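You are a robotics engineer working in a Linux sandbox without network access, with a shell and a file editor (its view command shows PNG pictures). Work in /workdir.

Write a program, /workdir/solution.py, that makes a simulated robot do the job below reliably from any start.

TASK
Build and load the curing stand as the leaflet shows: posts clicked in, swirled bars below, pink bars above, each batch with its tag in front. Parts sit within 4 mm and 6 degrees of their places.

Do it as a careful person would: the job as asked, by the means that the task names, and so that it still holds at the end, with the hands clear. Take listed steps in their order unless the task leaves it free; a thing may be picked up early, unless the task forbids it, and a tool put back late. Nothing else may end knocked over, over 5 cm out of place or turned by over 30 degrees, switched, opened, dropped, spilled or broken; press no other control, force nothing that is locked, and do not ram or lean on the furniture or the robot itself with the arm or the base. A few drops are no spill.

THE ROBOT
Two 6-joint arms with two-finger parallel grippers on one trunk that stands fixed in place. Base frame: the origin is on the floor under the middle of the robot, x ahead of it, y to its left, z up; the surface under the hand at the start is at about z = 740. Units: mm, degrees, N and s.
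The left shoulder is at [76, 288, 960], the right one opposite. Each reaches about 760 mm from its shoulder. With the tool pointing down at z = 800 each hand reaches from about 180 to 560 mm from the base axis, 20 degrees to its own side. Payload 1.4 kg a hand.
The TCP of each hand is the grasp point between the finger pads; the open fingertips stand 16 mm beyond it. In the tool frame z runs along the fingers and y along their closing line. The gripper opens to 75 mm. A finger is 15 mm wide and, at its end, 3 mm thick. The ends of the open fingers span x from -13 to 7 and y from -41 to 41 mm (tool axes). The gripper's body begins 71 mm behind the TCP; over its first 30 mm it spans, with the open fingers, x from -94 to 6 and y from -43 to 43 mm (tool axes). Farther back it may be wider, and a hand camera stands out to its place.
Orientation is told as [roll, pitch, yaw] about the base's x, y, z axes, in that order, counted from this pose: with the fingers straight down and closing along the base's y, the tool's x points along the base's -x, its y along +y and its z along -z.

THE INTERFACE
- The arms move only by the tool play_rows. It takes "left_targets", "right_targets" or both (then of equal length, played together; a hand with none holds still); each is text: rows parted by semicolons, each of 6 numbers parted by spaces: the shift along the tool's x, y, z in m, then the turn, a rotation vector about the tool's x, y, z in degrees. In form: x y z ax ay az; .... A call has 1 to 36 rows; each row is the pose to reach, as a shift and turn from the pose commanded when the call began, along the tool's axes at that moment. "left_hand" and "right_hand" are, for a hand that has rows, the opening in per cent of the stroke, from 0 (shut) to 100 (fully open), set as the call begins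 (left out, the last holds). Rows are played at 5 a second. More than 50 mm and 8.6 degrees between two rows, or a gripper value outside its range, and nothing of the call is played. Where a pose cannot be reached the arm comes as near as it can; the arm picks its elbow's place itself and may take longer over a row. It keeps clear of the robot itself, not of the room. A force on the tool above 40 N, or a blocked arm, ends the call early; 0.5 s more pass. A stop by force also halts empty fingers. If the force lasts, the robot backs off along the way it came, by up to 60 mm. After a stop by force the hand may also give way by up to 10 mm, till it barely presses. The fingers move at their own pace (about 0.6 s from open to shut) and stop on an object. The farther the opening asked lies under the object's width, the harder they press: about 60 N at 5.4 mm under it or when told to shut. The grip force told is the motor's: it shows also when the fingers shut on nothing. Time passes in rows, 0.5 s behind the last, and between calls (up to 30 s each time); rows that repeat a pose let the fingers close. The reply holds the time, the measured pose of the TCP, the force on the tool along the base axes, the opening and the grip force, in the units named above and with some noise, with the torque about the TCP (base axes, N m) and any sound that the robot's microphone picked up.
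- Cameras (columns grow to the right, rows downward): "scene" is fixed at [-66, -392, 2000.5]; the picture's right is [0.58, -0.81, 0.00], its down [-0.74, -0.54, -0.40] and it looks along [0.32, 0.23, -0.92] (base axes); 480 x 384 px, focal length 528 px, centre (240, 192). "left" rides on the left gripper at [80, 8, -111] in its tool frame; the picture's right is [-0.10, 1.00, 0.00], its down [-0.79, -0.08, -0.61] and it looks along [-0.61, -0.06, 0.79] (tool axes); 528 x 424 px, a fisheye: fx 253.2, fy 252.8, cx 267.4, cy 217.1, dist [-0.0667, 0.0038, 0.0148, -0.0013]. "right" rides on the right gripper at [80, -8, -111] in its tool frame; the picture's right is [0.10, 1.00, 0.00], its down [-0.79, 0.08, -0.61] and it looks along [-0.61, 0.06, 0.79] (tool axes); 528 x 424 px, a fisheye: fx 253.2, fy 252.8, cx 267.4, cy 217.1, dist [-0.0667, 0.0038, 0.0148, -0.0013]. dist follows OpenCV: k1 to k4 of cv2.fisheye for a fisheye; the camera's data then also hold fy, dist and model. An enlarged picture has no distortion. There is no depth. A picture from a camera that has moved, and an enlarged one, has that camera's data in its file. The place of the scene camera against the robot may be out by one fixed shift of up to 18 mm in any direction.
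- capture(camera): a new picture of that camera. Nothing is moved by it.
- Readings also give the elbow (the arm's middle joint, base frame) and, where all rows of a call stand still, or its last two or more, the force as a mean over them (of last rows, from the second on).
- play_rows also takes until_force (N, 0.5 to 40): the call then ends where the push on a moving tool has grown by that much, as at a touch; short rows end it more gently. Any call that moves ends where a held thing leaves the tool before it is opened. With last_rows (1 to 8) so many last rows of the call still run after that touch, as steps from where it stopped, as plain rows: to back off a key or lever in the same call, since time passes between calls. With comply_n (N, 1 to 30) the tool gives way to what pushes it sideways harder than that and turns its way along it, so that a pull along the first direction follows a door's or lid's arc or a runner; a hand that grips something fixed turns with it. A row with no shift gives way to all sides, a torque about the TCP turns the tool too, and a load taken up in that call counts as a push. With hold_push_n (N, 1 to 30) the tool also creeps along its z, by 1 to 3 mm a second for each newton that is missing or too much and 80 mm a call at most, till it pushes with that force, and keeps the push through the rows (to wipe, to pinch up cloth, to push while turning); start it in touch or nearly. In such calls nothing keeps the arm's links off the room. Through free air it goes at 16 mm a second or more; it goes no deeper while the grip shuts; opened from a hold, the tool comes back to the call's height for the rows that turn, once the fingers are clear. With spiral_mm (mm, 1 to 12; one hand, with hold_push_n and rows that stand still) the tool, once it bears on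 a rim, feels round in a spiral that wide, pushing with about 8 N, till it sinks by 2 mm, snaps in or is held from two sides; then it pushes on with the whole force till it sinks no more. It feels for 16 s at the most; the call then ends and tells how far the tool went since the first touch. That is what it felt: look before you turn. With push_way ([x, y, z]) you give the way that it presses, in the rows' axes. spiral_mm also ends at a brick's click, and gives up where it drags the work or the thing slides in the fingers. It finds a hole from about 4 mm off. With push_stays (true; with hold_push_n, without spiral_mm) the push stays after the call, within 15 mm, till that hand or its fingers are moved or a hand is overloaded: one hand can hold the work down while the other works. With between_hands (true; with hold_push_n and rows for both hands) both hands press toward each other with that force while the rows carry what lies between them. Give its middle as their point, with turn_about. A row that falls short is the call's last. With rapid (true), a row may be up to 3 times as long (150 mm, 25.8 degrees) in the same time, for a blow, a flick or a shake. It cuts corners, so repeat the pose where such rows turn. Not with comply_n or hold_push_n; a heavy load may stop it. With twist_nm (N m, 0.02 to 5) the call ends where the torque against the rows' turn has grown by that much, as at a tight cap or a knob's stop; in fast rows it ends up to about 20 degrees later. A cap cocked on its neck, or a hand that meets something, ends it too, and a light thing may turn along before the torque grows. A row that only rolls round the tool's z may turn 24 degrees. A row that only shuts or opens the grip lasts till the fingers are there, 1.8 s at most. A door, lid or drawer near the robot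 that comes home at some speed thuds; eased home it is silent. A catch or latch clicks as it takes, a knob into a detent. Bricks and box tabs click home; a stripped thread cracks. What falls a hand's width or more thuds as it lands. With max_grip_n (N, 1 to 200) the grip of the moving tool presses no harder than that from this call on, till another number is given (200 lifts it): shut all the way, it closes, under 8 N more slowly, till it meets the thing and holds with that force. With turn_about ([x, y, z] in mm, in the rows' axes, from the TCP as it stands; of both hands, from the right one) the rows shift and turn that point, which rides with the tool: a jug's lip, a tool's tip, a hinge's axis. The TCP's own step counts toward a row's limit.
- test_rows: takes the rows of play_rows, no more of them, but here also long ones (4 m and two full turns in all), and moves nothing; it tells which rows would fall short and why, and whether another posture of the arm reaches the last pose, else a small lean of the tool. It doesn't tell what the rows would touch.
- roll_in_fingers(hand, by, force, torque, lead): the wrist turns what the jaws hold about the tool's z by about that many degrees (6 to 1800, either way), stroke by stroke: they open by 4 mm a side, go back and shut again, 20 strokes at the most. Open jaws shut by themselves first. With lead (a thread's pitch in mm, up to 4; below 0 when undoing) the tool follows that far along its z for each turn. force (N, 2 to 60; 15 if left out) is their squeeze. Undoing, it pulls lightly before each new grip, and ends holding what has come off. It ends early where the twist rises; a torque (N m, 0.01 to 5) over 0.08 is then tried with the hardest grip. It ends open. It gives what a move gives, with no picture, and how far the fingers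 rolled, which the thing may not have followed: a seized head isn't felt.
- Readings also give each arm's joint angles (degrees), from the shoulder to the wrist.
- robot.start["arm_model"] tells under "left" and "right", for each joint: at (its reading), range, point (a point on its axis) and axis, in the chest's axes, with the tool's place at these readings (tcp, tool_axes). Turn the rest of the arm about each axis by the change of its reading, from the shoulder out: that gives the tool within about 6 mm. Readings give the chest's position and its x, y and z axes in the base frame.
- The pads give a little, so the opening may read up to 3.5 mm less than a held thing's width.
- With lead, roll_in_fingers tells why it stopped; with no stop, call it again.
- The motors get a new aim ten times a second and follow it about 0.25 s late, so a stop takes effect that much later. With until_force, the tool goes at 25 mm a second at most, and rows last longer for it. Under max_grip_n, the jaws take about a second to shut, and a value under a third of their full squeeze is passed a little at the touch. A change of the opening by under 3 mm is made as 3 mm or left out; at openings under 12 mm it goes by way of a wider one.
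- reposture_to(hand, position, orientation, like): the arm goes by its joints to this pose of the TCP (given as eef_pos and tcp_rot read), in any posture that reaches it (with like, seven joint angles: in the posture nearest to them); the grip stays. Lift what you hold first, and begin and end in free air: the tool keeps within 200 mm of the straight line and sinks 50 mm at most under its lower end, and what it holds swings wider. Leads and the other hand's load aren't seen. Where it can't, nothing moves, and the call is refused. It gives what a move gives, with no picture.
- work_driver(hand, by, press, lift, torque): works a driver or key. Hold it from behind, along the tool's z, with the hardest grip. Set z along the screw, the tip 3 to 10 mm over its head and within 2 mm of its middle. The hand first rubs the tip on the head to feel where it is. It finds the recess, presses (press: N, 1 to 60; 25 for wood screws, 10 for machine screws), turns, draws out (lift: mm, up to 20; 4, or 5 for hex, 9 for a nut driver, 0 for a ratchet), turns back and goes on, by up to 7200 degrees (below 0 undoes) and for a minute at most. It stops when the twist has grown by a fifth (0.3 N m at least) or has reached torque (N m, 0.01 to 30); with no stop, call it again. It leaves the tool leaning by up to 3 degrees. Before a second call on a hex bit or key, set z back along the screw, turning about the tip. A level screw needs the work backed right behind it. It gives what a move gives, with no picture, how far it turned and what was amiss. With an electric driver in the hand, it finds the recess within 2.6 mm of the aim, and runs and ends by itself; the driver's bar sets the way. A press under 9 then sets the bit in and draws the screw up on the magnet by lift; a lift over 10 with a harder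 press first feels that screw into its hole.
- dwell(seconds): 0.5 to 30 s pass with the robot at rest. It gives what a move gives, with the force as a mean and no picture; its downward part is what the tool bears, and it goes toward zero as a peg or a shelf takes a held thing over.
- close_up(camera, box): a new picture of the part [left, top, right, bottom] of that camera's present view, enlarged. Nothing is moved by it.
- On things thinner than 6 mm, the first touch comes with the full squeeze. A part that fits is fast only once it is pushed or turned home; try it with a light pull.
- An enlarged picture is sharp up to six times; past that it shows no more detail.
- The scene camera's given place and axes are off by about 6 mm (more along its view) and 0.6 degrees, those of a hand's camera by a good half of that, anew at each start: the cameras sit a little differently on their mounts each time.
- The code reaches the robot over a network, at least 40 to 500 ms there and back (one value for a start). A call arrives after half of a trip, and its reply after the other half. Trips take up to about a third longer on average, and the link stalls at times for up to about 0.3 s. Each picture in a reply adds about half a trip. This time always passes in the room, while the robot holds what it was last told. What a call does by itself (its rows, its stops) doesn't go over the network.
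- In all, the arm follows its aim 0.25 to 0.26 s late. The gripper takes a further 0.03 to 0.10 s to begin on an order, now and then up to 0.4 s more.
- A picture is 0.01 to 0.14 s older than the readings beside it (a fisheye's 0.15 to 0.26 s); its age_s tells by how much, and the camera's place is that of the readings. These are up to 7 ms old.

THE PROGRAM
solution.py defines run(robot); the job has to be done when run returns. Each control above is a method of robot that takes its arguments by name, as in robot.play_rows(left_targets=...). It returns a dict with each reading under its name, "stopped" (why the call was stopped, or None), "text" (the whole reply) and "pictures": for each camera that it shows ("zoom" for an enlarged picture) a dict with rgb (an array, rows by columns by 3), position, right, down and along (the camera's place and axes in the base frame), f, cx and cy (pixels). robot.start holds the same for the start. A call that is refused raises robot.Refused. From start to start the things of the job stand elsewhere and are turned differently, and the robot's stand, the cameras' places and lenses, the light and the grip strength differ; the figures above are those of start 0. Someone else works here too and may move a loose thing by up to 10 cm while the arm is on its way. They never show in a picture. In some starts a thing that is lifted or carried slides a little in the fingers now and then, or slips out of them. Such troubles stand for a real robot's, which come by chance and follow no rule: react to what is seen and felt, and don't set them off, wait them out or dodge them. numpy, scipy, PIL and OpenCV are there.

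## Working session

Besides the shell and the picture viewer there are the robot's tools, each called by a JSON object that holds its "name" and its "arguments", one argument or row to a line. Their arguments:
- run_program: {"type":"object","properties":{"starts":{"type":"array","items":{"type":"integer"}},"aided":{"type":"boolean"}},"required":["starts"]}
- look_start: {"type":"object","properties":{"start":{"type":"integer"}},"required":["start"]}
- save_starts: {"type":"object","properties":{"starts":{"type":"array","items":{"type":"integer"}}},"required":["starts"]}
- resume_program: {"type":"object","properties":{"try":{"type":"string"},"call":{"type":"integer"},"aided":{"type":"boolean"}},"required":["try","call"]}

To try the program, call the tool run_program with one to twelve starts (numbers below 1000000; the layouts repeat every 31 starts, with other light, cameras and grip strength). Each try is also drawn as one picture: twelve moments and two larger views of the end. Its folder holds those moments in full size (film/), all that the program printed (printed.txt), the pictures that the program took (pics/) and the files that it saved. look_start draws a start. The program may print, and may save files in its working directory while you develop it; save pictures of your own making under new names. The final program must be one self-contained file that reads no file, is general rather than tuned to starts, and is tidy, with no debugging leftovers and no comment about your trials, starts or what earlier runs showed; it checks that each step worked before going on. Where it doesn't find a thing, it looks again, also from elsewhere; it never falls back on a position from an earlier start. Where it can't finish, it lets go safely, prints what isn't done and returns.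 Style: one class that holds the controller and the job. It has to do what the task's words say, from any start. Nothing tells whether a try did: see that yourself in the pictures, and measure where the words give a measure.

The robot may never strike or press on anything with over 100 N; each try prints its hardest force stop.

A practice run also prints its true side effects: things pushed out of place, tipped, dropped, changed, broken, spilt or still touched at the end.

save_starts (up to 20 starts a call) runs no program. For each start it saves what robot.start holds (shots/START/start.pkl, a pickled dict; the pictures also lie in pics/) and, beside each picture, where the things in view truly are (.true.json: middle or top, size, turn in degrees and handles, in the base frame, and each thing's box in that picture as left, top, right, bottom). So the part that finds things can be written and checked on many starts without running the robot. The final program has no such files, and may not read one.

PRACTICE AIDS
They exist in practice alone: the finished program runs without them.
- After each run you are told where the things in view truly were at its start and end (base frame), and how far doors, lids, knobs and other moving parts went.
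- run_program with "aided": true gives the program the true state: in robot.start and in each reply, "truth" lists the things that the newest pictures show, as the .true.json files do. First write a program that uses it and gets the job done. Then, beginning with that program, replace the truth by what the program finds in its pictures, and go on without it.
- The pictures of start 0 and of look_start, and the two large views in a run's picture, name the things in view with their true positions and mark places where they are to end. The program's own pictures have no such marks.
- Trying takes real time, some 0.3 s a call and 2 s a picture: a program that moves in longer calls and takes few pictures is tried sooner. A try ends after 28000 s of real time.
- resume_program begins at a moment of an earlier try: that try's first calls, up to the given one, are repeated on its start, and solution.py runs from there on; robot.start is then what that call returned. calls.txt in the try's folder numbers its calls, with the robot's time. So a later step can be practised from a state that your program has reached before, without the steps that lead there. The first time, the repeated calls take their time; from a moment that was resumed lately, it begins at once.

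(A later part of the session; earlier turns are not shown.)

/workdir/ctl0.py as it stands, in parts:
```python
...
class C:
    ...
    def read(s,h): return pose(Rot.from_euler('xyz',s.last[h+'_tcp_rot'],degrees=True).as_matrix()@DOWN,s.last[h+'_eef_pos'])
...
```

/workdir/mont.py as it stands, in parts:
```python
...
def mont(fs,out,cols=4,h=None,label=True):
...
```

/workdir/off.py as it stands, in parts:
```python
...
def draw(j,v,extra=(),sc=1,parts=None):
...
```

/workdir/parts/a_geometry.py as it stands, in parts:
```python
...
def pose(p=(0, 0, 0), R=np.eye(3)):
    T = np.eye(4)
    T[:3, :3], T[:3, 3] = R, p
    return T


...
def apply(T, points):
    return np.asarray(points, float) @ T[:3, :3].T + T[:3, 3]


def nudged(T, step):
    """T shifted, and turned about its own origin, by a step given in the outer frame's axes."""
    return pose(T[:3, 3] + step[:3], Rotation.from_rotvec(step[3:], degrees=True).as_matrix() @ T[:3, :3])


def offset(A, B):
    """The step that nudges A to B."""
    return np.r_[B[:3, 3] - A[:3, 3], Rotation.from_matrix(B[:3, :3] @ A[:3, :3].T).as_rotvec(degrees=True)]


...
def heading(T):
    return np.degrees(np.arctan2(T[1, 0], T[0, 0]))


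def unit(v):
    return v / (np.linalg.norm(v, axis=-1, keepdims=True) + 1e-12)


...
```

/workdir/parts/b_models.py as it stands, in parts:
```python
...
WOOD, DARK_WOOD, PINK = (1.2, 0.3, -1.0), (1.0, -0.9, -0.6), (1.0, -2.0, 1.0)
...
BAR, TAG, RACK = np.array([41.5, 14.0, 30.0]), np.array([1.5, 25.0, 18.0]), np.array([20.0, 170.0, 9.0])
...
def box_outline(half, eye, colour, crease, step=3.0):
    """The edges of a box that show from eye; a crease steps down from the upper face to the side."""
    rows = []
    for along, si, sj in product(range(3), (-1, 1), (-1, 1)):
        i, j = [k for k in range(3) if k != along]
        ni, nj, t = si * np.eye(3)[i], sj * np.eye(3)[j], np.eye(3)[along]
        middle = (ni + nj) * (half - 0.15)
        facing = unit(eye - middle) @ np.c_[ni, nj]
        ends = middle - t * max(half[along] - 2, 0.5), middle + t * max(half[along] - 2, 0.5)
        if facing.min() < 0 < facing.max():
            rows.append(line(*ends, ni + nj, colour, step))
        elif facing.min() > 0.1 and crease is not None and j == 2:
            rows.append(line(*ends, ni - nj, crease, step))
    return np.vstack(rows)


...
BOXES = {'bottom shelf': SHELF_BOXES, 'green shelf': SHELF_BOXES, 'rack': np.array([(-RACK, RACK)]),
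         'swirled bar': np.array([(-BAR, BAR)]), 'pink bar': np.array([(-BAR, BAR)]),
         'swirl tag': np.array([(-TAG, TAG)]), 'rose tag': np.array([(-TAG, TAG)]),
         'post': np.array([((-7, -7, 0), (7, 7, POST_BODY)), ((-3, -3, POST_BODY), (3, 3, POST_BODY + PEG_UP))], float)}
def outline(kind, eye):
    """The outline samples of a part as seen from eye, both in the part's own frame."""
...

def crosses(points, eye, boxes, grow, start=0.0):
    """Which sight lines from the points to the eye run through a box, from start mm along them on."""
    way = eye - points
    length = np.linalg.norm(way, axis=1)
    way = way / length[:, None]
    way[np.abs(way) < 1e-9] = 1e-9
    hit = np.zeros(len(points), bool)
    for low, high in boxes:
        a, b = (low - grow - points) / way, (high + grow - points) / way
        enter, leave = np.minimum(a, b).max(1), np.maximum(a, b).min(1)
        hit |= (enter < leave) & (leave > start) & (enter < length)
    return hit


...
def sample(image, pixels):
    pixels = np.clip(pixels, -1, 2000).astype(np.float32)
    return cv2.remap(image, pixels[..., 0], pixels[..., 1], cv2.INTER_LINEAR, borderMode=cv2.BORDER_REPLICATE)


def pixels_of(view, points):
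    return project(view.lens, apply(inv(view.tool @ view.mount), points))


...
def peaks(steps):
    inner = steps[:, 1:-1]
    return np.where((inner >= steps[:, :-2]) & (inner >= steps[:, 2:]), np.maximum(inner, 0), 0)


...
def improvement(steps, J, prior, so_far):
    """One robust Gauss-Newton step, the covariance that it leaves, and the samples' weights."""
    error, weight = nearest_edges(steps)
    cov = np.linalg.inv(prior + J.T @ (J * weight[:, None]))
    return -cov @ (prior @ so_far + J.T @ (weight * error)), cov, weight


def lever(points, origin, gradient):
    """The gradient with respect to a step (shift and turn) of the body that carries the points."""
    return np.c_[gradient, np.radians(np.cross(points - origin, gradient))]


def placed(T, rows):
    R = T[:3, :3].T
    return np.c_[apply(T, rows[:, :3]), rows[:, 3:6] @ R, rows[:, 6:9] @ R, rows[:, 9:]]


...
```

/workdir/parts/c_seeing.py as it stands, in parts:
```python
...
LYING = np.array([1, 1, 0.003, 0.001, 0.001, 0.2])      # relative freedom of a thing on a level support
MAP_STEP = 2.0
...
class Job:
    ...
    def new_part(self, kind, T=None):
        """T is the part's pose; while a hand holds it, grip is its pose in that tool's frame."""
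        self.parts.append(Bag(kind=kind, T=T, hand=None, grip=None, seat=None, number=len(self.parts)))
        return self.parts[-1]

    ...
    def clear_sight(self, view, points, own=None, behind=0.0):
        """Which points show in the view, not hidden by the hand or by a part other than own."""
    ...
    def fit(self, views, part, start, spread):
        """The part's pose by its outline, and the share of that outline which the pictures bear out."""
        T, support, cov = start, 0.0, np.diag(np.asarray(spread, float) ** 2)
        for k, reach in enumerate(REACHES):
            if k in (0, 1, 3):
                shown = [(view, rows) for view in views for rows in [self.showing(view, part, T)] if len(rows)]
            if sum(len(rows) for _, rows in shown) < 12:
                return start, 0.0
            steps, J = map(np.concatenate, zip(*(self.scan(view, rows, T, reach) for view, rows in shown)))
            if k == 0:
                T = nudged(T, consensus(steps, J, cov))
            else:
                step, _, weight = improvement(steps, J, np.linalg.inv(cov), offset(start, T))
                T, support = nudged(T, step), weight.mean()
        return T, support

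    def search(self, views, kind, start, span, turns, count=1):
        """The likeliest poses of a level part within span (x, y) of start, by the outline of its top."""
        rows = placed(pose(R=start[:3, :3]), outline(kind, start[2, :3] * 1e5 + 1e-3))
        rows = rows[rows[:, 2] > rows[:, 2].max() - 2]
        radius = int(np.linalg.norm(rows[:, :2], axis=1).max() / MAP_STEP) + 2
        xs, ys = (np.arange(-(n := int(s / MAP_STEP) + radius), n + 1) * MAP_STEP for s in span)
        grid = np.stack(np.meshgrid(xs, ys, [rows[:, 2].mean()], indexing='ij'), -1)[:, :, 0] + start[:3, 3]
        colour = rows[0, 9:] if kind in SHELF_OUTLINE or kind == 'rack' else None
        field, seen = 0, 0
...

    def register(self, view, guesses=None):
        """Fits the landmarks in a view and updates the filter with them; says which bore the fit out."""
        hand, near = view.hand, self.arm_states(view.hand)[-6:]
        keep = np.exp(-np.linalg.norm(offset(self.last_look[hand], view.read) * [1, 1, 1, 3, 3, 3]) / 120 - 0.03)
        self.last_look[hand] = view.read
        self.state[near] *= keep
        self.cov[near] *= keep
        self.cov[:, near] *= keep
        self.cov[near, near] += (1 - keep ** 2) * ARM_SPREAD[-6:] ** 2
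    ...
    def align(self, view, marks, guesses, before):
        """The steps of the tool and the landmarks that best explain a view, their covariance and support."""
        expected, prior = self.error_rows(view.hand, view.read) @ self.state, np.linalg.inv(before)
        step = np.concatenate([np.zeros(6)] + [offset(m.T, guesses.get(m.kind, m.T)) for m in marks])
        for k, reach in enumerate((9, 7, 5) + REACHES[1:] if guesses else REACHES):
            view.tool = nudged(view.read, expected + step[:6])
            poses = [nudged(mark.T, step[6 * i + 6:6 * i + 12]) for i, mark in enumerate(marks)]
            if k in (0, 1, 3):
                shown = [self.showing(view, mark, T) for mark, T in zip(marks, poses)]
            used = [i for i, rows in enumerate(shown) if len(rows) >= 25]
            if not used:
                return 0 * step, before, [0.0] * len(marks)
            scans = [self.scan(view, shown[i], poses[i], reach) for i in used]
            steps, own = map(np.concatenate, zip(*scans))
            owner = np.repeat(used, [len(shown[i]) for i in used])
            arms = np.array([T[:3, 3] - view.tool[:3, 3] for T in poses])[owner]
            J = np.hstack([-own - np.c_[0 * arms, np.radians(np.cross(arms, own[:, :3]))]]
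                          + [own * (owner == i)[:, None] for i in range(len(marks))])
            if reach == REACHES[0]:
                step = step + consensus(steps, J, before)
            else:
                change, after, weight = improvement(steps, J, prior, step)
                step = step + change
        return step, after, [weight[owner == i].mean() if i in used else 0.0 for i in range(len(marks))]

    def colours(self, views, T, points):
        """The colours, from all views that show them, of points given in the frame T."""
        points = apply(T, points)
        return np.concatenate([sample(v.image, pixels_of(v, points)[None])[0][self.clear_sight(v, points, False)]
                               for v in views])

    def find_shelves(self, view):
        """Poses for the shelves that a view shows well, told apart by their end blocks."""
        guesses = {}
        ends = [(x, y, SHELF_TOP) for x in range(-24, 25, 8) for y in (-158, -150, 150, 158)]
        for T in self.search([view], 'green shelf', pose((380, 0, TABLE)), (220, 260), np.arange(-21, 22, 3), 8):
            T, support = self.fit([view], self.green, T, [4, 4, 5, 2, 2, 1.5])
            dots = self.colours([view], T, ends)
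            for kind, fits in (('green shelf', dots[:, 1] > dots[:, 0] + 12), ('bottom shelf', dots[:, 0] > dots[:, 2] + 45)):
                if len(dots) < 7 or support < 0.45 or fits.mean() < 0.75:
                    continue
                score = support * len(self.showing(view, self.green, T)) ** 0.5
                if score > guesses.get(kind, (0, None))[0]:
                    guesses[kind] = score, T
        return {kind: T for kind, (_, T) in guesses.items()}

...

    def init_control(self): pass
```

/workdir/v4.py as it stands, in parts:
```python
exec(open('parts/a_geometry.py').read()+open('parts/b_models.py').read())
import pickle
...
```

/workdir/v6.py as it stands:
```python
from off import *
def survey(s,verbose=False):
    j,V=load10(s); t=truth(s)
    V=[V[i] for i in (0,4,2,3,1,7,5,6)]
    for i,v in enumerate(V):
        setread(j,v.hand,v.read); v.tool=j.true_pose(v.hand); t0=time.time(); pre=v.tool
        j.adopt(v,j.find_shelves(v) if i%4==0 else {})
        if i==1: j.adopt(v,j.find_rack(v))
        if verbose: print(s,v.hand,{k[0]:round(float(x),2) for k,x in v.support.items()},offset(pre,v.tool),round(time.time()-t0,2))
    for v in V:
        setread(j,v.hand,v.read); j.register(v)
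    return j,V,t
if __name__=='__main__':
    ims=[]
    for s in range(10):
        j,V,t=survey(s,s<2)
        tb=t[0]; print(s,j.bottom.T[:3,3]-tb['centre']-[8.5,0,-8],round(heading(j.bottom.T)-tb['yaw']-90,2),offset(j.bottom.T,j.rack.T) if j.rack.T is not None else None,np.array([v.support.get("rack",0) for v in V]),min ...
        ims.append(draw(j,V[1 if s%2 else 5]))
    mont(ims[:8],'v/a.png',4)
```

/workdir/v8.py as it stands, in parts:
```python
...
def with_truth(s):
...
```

View /workdir/v/a.png

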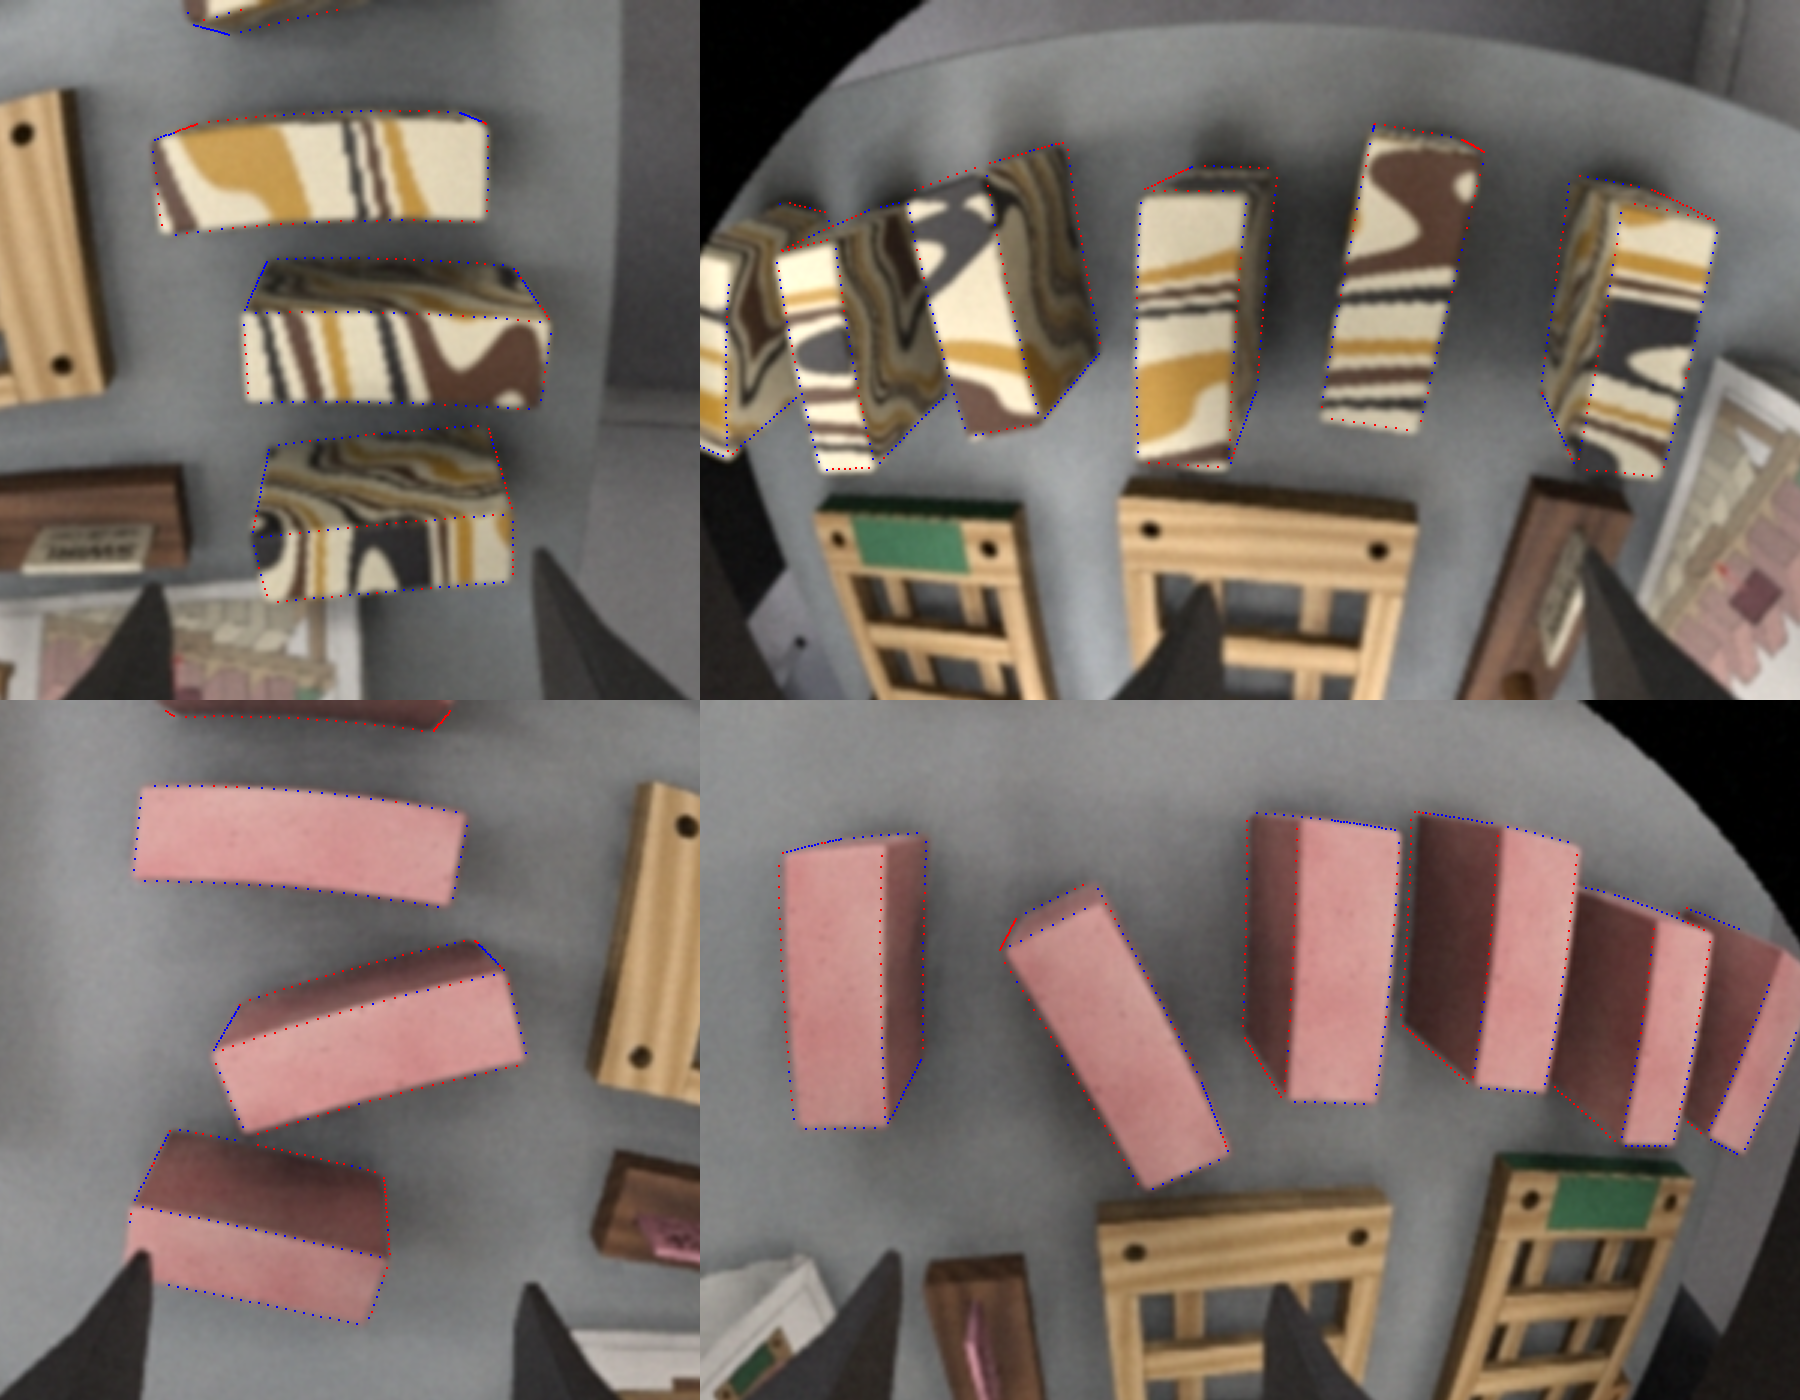

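```bash
cd /workdir && python3 - <<'E'
s=open('parts/b_models.py').read()
s=s.replace("""        ends = middle - t""","""        spacing = step / max(np.linalg.norm(np.cross(t, unit(eye - middle))), 0.15)
        ends = middle - t""").replace("ni + nj, colour, step))","ni + nj, colour, spacing))").replace("ni - nj, crease, step))","ni - nj, crease, spacing))")
s=s.replace("def crosses(",'''def inside(points, T, boxes, grow=0.0):
    """Which points lie in one of the boxes of a body at T."""
    local = apply(inv(T), points)[:, None]
    return ((local > boxes[:, 0] - grow) & (local < boxes[:, 1] + grow)).all(2).any(1)


def lattice(low, high, step):
    axes = [np.linspace(a, b, int(np.ceil((b - a) / step)) + 1) for a, b in zip(low, high)]
    return np.stack(np.meshgrid(*axes, indexing='ij'), -1).reshape(-1, 3)


def crosses(''')
open('parts/b_models.py','w').write(s)
s=open('parts/c_seeing.py').read()
s=s.replace("""                step, _, weight = improvement(steps, J, np.linalg.inv(cov), offset(start, T))
                T, support = nudged(T, step), weight.mean()
""","""                T = nudged(T, improvement(steps, J, np.linalg.inv(cov), offset(start, T))[0])
                support = borne_out(steps).mean()
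""")
s=s.replace("change, after, weight = improvement(steps, J, prior, step)","change, after = improvement(steps, J, prior, step)")
s=s.replace("[weight[owner == i].mean() if","[borne_out(steps)[owner == i].mean() if")
s=s.replace("    def init_control(self): pass\n",'''    def occupied(self, points, but=None):
        """Whether one of the points lies in a known part."""
        return any(inside(points, part.T, BOXES[part.kind]).any() for part in self.parts
                   if part is not but and part.T is not None and part.hand is None)

    def bar_candidates(self, views, start, span, count):
        """(support, kind, pose) of what looks like a bar standing on the table and is no known part, best first."""
        found, body = [], lattice(3 - BAR, BAR - 3, 12)
        for T in self.search(views, 'swirled bar', start, span, np.arange(-90, 90, 6), count):
            dots = self.colours(views, T, lattice((-35, -9, 30), (35, 9, 30), 6))
            if len(dots) < 20 or self.occupied(apply(T, lattice(8 - BAR, BAR - 8, 12))):
                continue
            kind = 'pink bar' if (dots @ PINK > 25).mean() > 0.7 else 'swirled bar'
            if kind == 'pink bar' or ((dots @ [1, 0, -1] > 20).mean() > 0.4 and dots.mean(1).std() > 20):
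                T, support = self.fit(views, Bag(kind=kind), T, 2.5 * LYING * [1, 1, 1, 1, 1, 5])
                if support > 0.5 and not self.occupied(apply(T, body)):
                    found.append((support, kind, T))
        return sorted(found, key=lambda item: -item[0])

    def init_control(self): pass
''')
open('parts/c_seeing.py','w').write(s)
s=open('parts/b_models.py').read()
s=s.replace("""the covariance that it leaves, and the samples' weights.""","""and the covariance that it leaves.""").replace("(weight * error)), cov, weight","(weight * error)), cov")
s=s.replace("def lever(",'''def borne_out(steps):
    """How well each sample has an edge within about a pixel, from 0 to 1."""
    peak = peaks(steps)
    s = (np.arange(peak.shape[1]) - peak.shape[1] // 2) / 2
    return (np.clip((peak - 3) / 6, 0, 1) * np.clip(2 - np.abs(s), 0, 1)).max(1)


def lever(''')
open('parts/b_models.py','w').write(s)
E
cat > v7.py <<'E'
from v6 import *
for s in range(10):
    j,V,t=survey(s)
    tb=[x for x in t if 'soap' in x['name']]
    for side,W in ((1,V[:4]),(-1,V[4:])):
        t0=time.time()
        start=pose((410,j.bottom.T[1,3]+side*260,770)); res=[]
        for sup,kind,T in j.bar_candidates(W,start,(260,130),80):
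            if j.occupied(apply(T,lattice(3-BAR,BAR-3,12))): continue
            p=j.new_part(kind,T)
            dd=[np.linalg.norm(T[:2,3]-j.bottom.T[:2,3]+t[0]['centre'][:2]+[8.5,0]-x['centre'][:2]) for x in tb]
            res.append(f"{'*' if min(dd)<8 else ''}{kind[0]}{sup:.2f}")
        print(s,side,' '.join(res),round(time.time()-t0,1),np.array([v.support['bottom shelf'] for v in W]))
E
python3 v7.py
```

```text
0 1 *s0.92 *s0.86 *s0.84 s0.83 s0.82 *s0.79 s0.51 2.3 [1. 1. 1. 1.]
0 -1 *p0.81 *p0.80 *p0.78 *p0.77 *p0.75 *p0.74 2.7 [1. 1. 1. 1.]
1 1 *s0.92 *s0.91 *s0.89 *s0.85 *s0.85 *s0.79 2.9 [1.   1.   1.   0.99]
1 -1 *p0.81 *p0.79 *p0.79 *p0.76 *p0.73 *p0.73 2.9 [0.99 1.   0.99 0.99]
2 1 *s0.90 *s0.86 *s0.85 *s0.85 *s0.84 1.7 [1.   1.   1.   0.99]
2 -1 *p0.73 *p0.72 *p0.72 *p0.71 *p0.71 *p0.60 3.0 [0.98 1.   1.   1.  ]
3 1 *s0.95 *s0.93 *s0.93 *s0.93 *s0.92 *s0.89 1.9 [1. 1. 1. 1.]
3 -1 *p0.85 *p0.82 *p0.79 *p0.76 *p0.75 *p0.69 3.0 [1. 1. 1. 1.]
4 1 *s0.96 *s0.93 *s0.84 *s0.84 *s0.79 2.3 [1. 1. 1. 1.]
4 -1 *p0.81 *p0.80 *p0.79 *p0.79 *p0.78 *p0.72 2.8 [0.99 1.   1.   1.  ]
5 1 *s0.91 *s0.91 *s0.87 *s0.86 *s0.83 s0.51 2.3 [1. 1. 1. 1.]
5 -1 *p0.81 *p0.79 *p0.78 *p0.78 *p0.76 *p0.72 2.7 [0.99 1.   0.99 0.99]
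6 1 *s0.95 *s0.93 *s0.91 *s0.87 *s0.82 *s0.74 2.0 [0.97 1.   0.99 1.  ]
6 -1 *p0.83 *p0.80 *p0.78 *p0.77 *p0.71 2.8 [0.99 1.   1.   0.99]
7 1 *s0.96 *s0.95 *s0.93 *s0.90 *s0.89 *s0.87 2.8 [1. 1. 1. 1.]
7 -1 *p0.84 *p0.82 *p0.81 *p0.74 *p0.71 *p0.69 s0.52 2.6 [1. 1. 1. 1.]
8 1 *s0.95 *s0.94 *s0.91 *s0.90 *s0.90 *s0.88 2.3 [1. 1. 1. 1.]
8 -1 *p0.85 *p0.82 *p0.75 *p0.75 *p0.73 *p0.71 2.6 [1.   1.   1.   0.99]
9 1 *s0.89 *s0.88 *s0.86 *s0.83 *s0.83 *s0.83 s0.61 2.8 [1.   1.   1.   0.99]
9 -1 *s0.95 *p0.82 *p0.81 *p0.81 *p0.77 *p0.77 2.8 [1.   1.   1.   0.99]
```

```bash
cd /workdir && cat > v9.py <<'E'
from v8 import *
ims=[]
for s,side in ((2,1),(4,1),(5,1),(6,-1),(9,-1)):
    j,V,t,bars,G,res=with_truth(s)
    W=V[:4] if side>0 else V[4:]; B=bars[:6] if side>0 else bars[6:]
    j.parts=j.parts[:3]
    C=j.search(W,'swirled bar',pose((410,j.bottom.T[1,3]+side*260,770)),(260,130),np.arange(-90,90,6),80)
    for p in B:
        d=np.array([np.linalg.norm(T[:2,3]-p.T[:2,3]) for T in C]); k=np.where(d<10)[0]
        dots=j.colours(W,p.T,lattice((-35,-9,30),(35,9,30),6))
        print(s,p.T[:2,3].round(),round(p.sup,2),k[:3],d[k[:3]],[round(heading(C[i])-heading(p.T))%180 for i in k[:3]],len(dots),(dots@PINK>25).mean().round(2),(dots@[1,0,-1]>20).mean().round(2),dots.mean(1).std().round(),np.median(dots,0))
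    ims+=[draw(j,W[i],parts=B)[:300] for i in (0,3)]
mont(ims,'v/a.png',4)
E
python3 v9.py
```

```text
2 [187. 221.] 0.99 [47 61] [2.49 7.74] [1, 1] 67 0.0 0.9 35.0 [158.06 146.13 106.86]
2 [268. 241.] 0.97 [3] [0.47] [2] 104 0.0 0.54 53.0 [167.67 165.58 144.38]
2 [327. 230.] 0.88 [7] [2.32] [3] 104 0.0 0.53 56.0 [174.35 157.96 124.86]
2 [383. 257.] 0.89 [0 6] [1.43 8.84] [178, 178] 170 0.0 0.94 33.0 [172.62 158.83 131.68]
2 [438. 235.] 0.87 [2] [1.7] [179] 208 0.0 0.75 53.0 [132.68 115.44  95.38]
2 [550. 235.] 0.85 [70] [8.39] [83] 208 0.0 0.63 52.0 [152.82 138.29 109.84]
4 [197. 348.] 0.87 [] [] [] 36 0.0 0.97 24.0 [168.46 136.92  98.55]
4 [248. 371.] 0.96 [11] [0.8] [177] 89 0.0 0.75 50.0 [151.18 143.51 123.14]
4 [337. 321.] 0.89 [12] [2.76] [3] 104 0.0 0.76 58.0 [184.04 157.19 128.25]
4 [387. 364.] 0.94 [0] [1.43] [178] 160 0.0 1.0 34.0 [181.1  159.35 127.74]
4 [455. 369.] 0.85 [1] [0.84] [1] 207 0.0 0.89 45.0 [133.15 118.57  92.63]
4 [515. 361.] 0.86 [7] [1.79] [0] 208 0.0 0.7 48.0 [153.58 135.09 103.67]
5 [198. 214.] 0.92 [36] [1.99] [179] 52 0.0 1.0 30.0 [187.97 161.2  133.46]
5 [262. 173.] 0.95 [ 3 14] [0.38 9.66] [179, 179] 104 0.0 0.81 57.0 [208.58 184.89 140.83]
5 [319. 209.] 0.92 [7] [0.71] [179] 104 0.0 0.76 57.0 [187.27 162.89 119.22]
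5 [381. 210.] 0.9 [0] [1.43] [177] 158 0.0 1.0 34.0 [189.12 164.5  136.48]
5 [450. 201.] 0.87 [2] [0.5] [0] 208 0.0 0.95 49.0 [143.49 122.2   97.09]
5 [531. 145.] 0.84 [] [] [] 180 0.0 0.73 52.0 [171.34 152.17 110.85]
6 [ 180. -221.] 0.42 [] [] [] 0 nan nan nan [nan nan nan]
6 [ 248. -175.] 0.93 [ 4 12] [0.24 9.78] [3, 3] 104 1.0 1.0 10.0 [199.3  147.46 147.7 ]
6 [ 326. -175.] 0.9 [ 3 14] [0.83 9.37] [1, 1] 104 1.0 1.0 7.0 [205.83 152.75 152.05]
6 [ 383. -206.] 0.74 [ 2 11] [1.02 9.62] [1, 1] 146 1.0 1.0 9.0 [201.5  147.39 145.92]
6 [ 443. -188.] 0.8 [ 0 56] [0.92 9.3 ] [179, 11] 200 1.0 1.0 13.0 [201.71 146.91 145.12]
6 [ 515. -189.] 0.87 [ 1  5 73] [1.33 9.34 8.97] [177, 177, 15] 208 1.0 1.0 18.0 [193.65 139.97 137.66]
9 [ 241. -362.] 0.92 [25] [1.42] [2] 55 1.0 1.0 7.0 [178.92 130.07 129.56]
9 [ 317. -400.] 0.88 [ 4 18] [1.37 8.86] [179, 179] 104 1.0 1.0 7.0 [202.91 153.22 153.78]
9 [ 381. -362.] 0.8 [ 3 16] [1.14 9.65] [0, 0] 130 1.0 1.0 12.0 [193.47 140.37 138.97]
9 [ 446. -380.] 0.77 [ 1  5 49] [0.75 9.35 9.68] [2, 2, 14] 198 1.0 1.0 15.0 [198.63 146.92 146.36]
9 [ 507. -396.] 0.82 [ 0  9 73] [1.02 9.32 9.29] [179, 179, 17] 208 1.0 1.0 16.0 [195.63 143.7  142.02]
9 [ 622. -365.] 0.81 [ 2 12] [0.49 9.77] [179, 179] 207 1.0 1.0 15.0 [191.59 141.85 138.8 ]/workdir/v9.py:11: RuntimeWarning: Mean of empty slice.
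  print(s,p.T[:2,3].round(),round(p.sup,2),k[:3],d[k[:3]],[round(heading(C[i])-heading(p.T))%180 for i in k[:3]],len(dots),(dots@PINK>25).mean().round(2),(dots@[1,0,-1]>20).mean().round(2),dots.mean(1).std().round(),np.median(dots,0))
numpy/_core/_methods.py:144: RuntimeWarning: invalid value encountered in scalar divide
  ret = ret.dtype.type(ret / rcount)
numpy/_core/_methods.py:222: RuntimeWarning: Degrees of freedom <= 0 for slice
  ret = _var(a, axis=axis, dtype=dtype, out=out, ddof=ddof,
numpy/_core/_methods.py:180: RuntimeWarning: invalid value encountered in divide
  arrmean = um.true_divide(arrmean, div, out=arrmean,
numpy/_core/_methods.py:214: RuntimeWarning: invalid value encountered in divide
  ret = ret.dtype.type(ret / rcount)
numpy/_core/fromnumeric.py:3860: RuntimeWarning: Mean of empty slice.
  return _methods._mean(a, axis=axis, dtype=dtype,
numpy/_core/_methods.py:136: RuntimeWarning: invalid value encountered in divide
  ret = um.true_divide(
```

View /workdir/v/a.png

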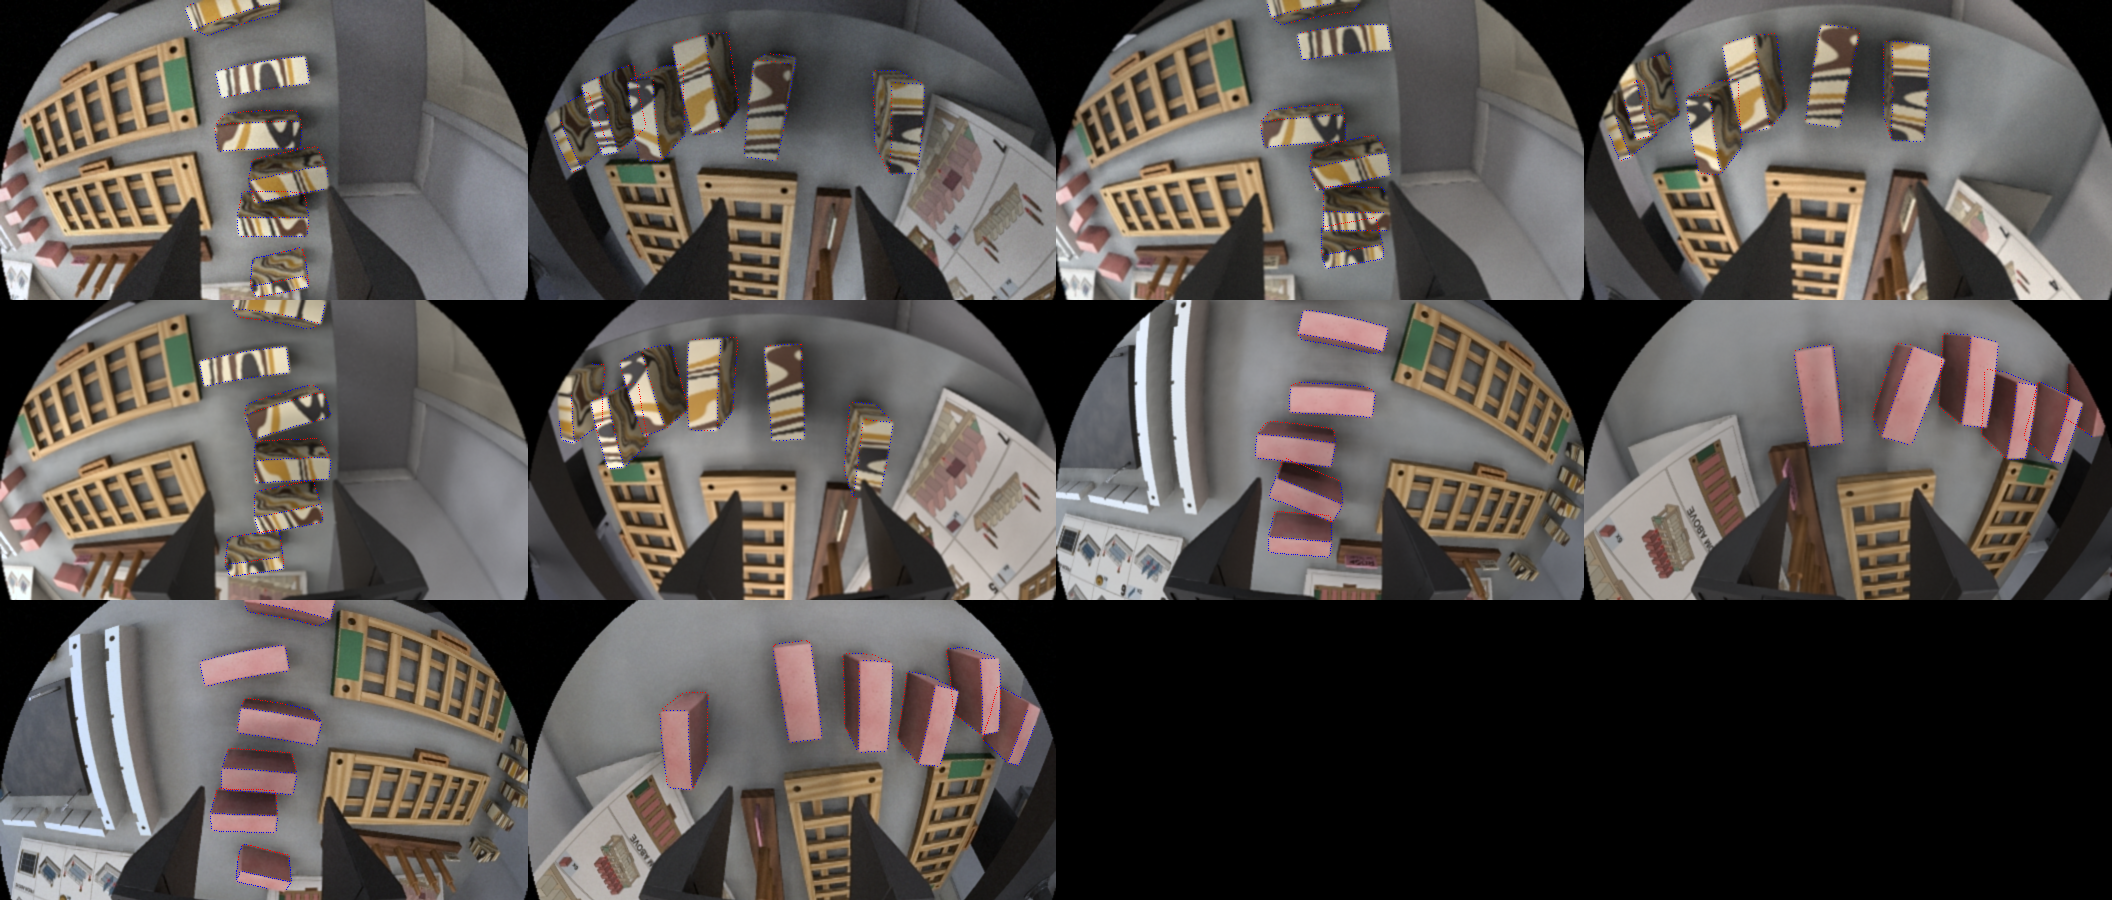

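```bash
cd /workdir && python3 - <<'E'
s=open('parts/c_seeing.py').read()
a=s.index("    def search("); b=s.index("    def register(")
s=s[:a]+'''    def top_view(self, view, grid):
        """The view laid onto a grid of points, and where the hand and the picture's rim leave it clear."""
        coarse = grid[::2, ::2]
        clear = self.clear_sight(view, coarse.reshape(-1, 3), False).reshape(coarse.shape[:2]).astype(np.uint8)
        return (cv2.GaussianBlur(sample(view.image, pixels_of(view, grid)), (0, 0), 0.6),
                cv2.erode(clear, None).repeat(2, 0).repeat(2, 1)[:len(grid), :grid.shape[1]])

    def search(self, views, kind, start, span, turns, count=1):
        """The likeliest poses of a level part within span (x, y) of start, by the outline of its top."""
        rows = placed(pose(R=start[:3, :3]), outline(kind, start[2, :3] * 1e5 + 1e-3))
        rows = rows[rows[:, 2] > rows[:, 2].max() - 2]
        wooden = kind in SHELF_OUTLINE or kind == 'rack'
        radius = int(np.linalg.norm(rows[:, :2], axis=1).max() / MAP_STEP) + 5
        xs, ys = (np.arange(-n, n + 1) * MAP_STEP for n in np.array(span) // MAP_STEP + radius)
        grid = np.stack(np.meshgrid(xs, ys, [rows[:, 2].mean()], indexing='ij'), -1)[:, :, 0] + start[:3, 3]
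        edges, seen, tint = 0, 1e-3, np.ones(grid.shape[:2])
        for view in views:
            top, clear = self.top_view(view, grid)
            slope = np.gradient(top, axis=0) + 1j * np.gradient(top, axis=1)
            if wooden:
                step = -slope @ rows[0, 9:]
            else:
                step = (slope ** 2).mean(2) + 1.5 * (slope[..., 0] - slope[..., 2]) ** 2
                tint = np.minimum(tint, np.where(clear, np.clip(np.ptp(top, axis=2) / top.mean(2).clip(20) / 0.12 - 0.5, 0, 1), 1))
            weight = clear * unit((view.tool @ view.mount)[:3, 3] - grid)[..., 2] ** 4
            edges, seen = edges + weight * step / (np.abs(step) + (12 if wooden else 30)), seen + weight
        edges = edges / seen
        field = cv2.GaussianBlur(np.dstack([edges.real, edges.imag, tint * (seen > 2e-3)]).astype(np.float32), (0, 0), 0.8)
        scores = []
        for turn in turns:
            turned = placed(pose(R=rz(turn)), rows)
            out = unit(turned[:, 6:8])
            way = (out @ [1, 1j]) ** (1 if wooden else 2)
            kernel = np.zeros((2 * radius + 1, 2 * radius + 1, 3), np.float32)
            for shift, value in ((0, np.c_[way.real, way.imag, 0 * way.real]), (-4, [0, 0, 1.0 - wooden]), (4, [0, 0, wooden - 1.0])):
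                np.add.at(kernel, tuple(np.round((turned[:, :2] + shift * out).T / MAP_STEP).astype(int) + radius), value)
            scores.append(cv2.matchTemplate(field, kernel, cv2.TM_CCORR))
        best, which, poses = np.max(scores, 0), np.argmax(scores, 0), []
        for _ in range(count):
            i, j = np.unravel_index(best.argmax(), best.shape)
            poses.append(nudged(start, np.r_[xs[i + radius], ys[j + radius], 0, 0, 0, turns[which[i, j]]]))
            best[max(i - 4, 0):i + 5, max(j - 4, 0):j + 5] = -np.inf
        return poses

'''+s[b:]
s=s.replace("(dots @ PINK > 25).mean() > 0.7","(dots @ PINK > 0.12 * dots.mean(1)).mean() > 0.7")
open('parts/c_seeing.py','w').write(s)
E
sed -i 's/min(dd)<8/min(dd)<12/' v7.py; python3 v7.py; python3 v9.py 2>/dev/null | cut -c1-70 | head -18
```

```text
0 1 *s0.92 *s0.86 *s0.84 *s0.83 *s0.82 *s0.79 3.1 [1. 1. 1. 1.]
0 -1 *p0.81 *p0.80 *p0.78 *p0.77 *p0.74 *p0.74 3.2 [1. 1. 1. 1.]
2 [187. 221.] 0.98 [29] [3.83] [1] 67 0.0 0.9 35.0 [158.24 146.19 106.
2 [268. 241.] 0.97 [7] [0.46] [2] 104 0.0 0.54 53.0 [167.74 165.65 145
2 [327. 230.] 0.88 [15 59] [5.23 8.99] [15, 165] 104 0.0 0.53 56.0 [17
2 [383. 257.] 0.89 [0 3] [1.14 9.26] [178, 178] 170 0.0 0.94 33.0 [172
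2 [438. 235.] 0.87 [ 1 14] [1.69 8.33] [179, 179] 208 0.0 0.75 53.0 [1
2 [550. 235.] 0.84 [77] [1.44] [179] 208 0.0 0.63 52.0 [152.82 138.29 
4 [197. 348.] 0.87 [52] [7.46] [169] 36 0.0 0.97 24.0 [168.46 136.92  
4 [248. 371.] 0.96 [2] [0.8] [177] 89 0.0 0.75 50.0 [151.18 143.51 123
4 [337. 321.] 0.89 [ 6 31] [1.47 8.7 ] [3, 3] 104 0.0 0.76 58.0 [184.0
4 [387. 364.] 0.94 [ 0  3 57] [1.15 9.26 9.23] [178, 178, 160] 160 0.0
4 [455. 369.] 0.85 [ 1 12] [0.84 9.45] [1, 1] 207 0.0 0.89 45.0 [133.1
4 [515. 361.] 0.86 [11] [1.04] [0] 208 0.0 0.7 48.0 [153.58 135.09 103
5 [198. 214.] 0.92 [ 8 33] [9.83 0.89] [179, 179] 52 0.0 1.0 30.0 [187
5 [262. 173.] 0.96 [ 2 10] [1.68 8.33] [179, 179] 104 0.0 0.81 57.0 [2
5 [319. 209.] 0.91 [12] [1.39] [179] 104 0.0 0.76 57.0 [187.36 162.89 
5 [381. 210.] 0.9 [0] [1.44] [177] 158 0.0 1.0 34.0 [189.12 164.4  136
5 [450. 201.] 0.88 [1 3] [0.5  9.89] [0, 0] 208 0.0 0.95 49.0 [143.99 
5 [531. 145.] 0.84 [38] [2.08] [2] 180 0.0 0.73 52.0 [171.34 152.17 11Traceback (most recent call last):
  File "/workdir/v7.py", line 3, in <module>
    j,V,t=survey(s)
          ~~~~~~^^^
  File "/workdir/v6.py", line 8, in survey
    if i==1: j.adopt(v,j.find_rack(v))
                       ~~~~~~~~~~~^^^
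  File "<string>", line 670, in find_rack
  File "<string>", line 47, in apply
TypeError: 'NoneType' object is not subscriptable
```

```bash
cd /workdir && sed -i "s/np.arange(-21, 22, 3), 8)/np.arange(-21, 22, 3), 14)/" parts/c_seeing.py && cat > v10.py <<'E'
from v8 import *
ims=[]
_mt=cv2.matchTemplate; store={}
def mt(f,k,m): store['f']=f; r=_mt(f,k,m); store.setdefault('s',[]).append(r); return r
for s,side in ((2,1),(5,1)):
    j,V,t,bars,G,res=with_truth(s)
    W=V[:4] if side>0 else V[4:]; B=bars[:6] if side>0 else bars[6:]
    j.parts=j.parts[:3]; store.clear(); cv2.matchTemplate=mt
    st=pose((410,j.bottom.T[1,3]+side*260,770))
    C=j.search(W,'swirled bar',st,(260,130),np.arange(-90,90,6),80); cv2.matchTemplate=_mt
    f=store['f']; sc=np.max(store['s'],0); r=(len(f)-len(sc))//2; sc=np.pad(sc,r)
    g=lambda x:cv2.cvtColor(np.clip(x,0,255).astype(np.uint8),cv2.COLOR_GRAY2BGR)
    xs,ys=[(np.arange(n)-n//2)*2. for n in f.shape[:2]]; grid=np.stack(np.meshgrid(xs,ys,[30],indexing='ij'),-1)[:,:,0]+st[:3,3]
    ims+=[g(128+f[...,0]*128),g(f[...,2]*255),g(sc*3)]+[np.clip((lambda a:a[0]*(.4+.6*a[1][...,None]))(j.top_view(v,grid)),0,255).astype(np.uint8)[:,:,::-1].copy() for v in (W[0],W[2],W[3])]
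mont(ims,'v/a.png',6,560)
E
python3 v10.py
```

```text
(no output)
```

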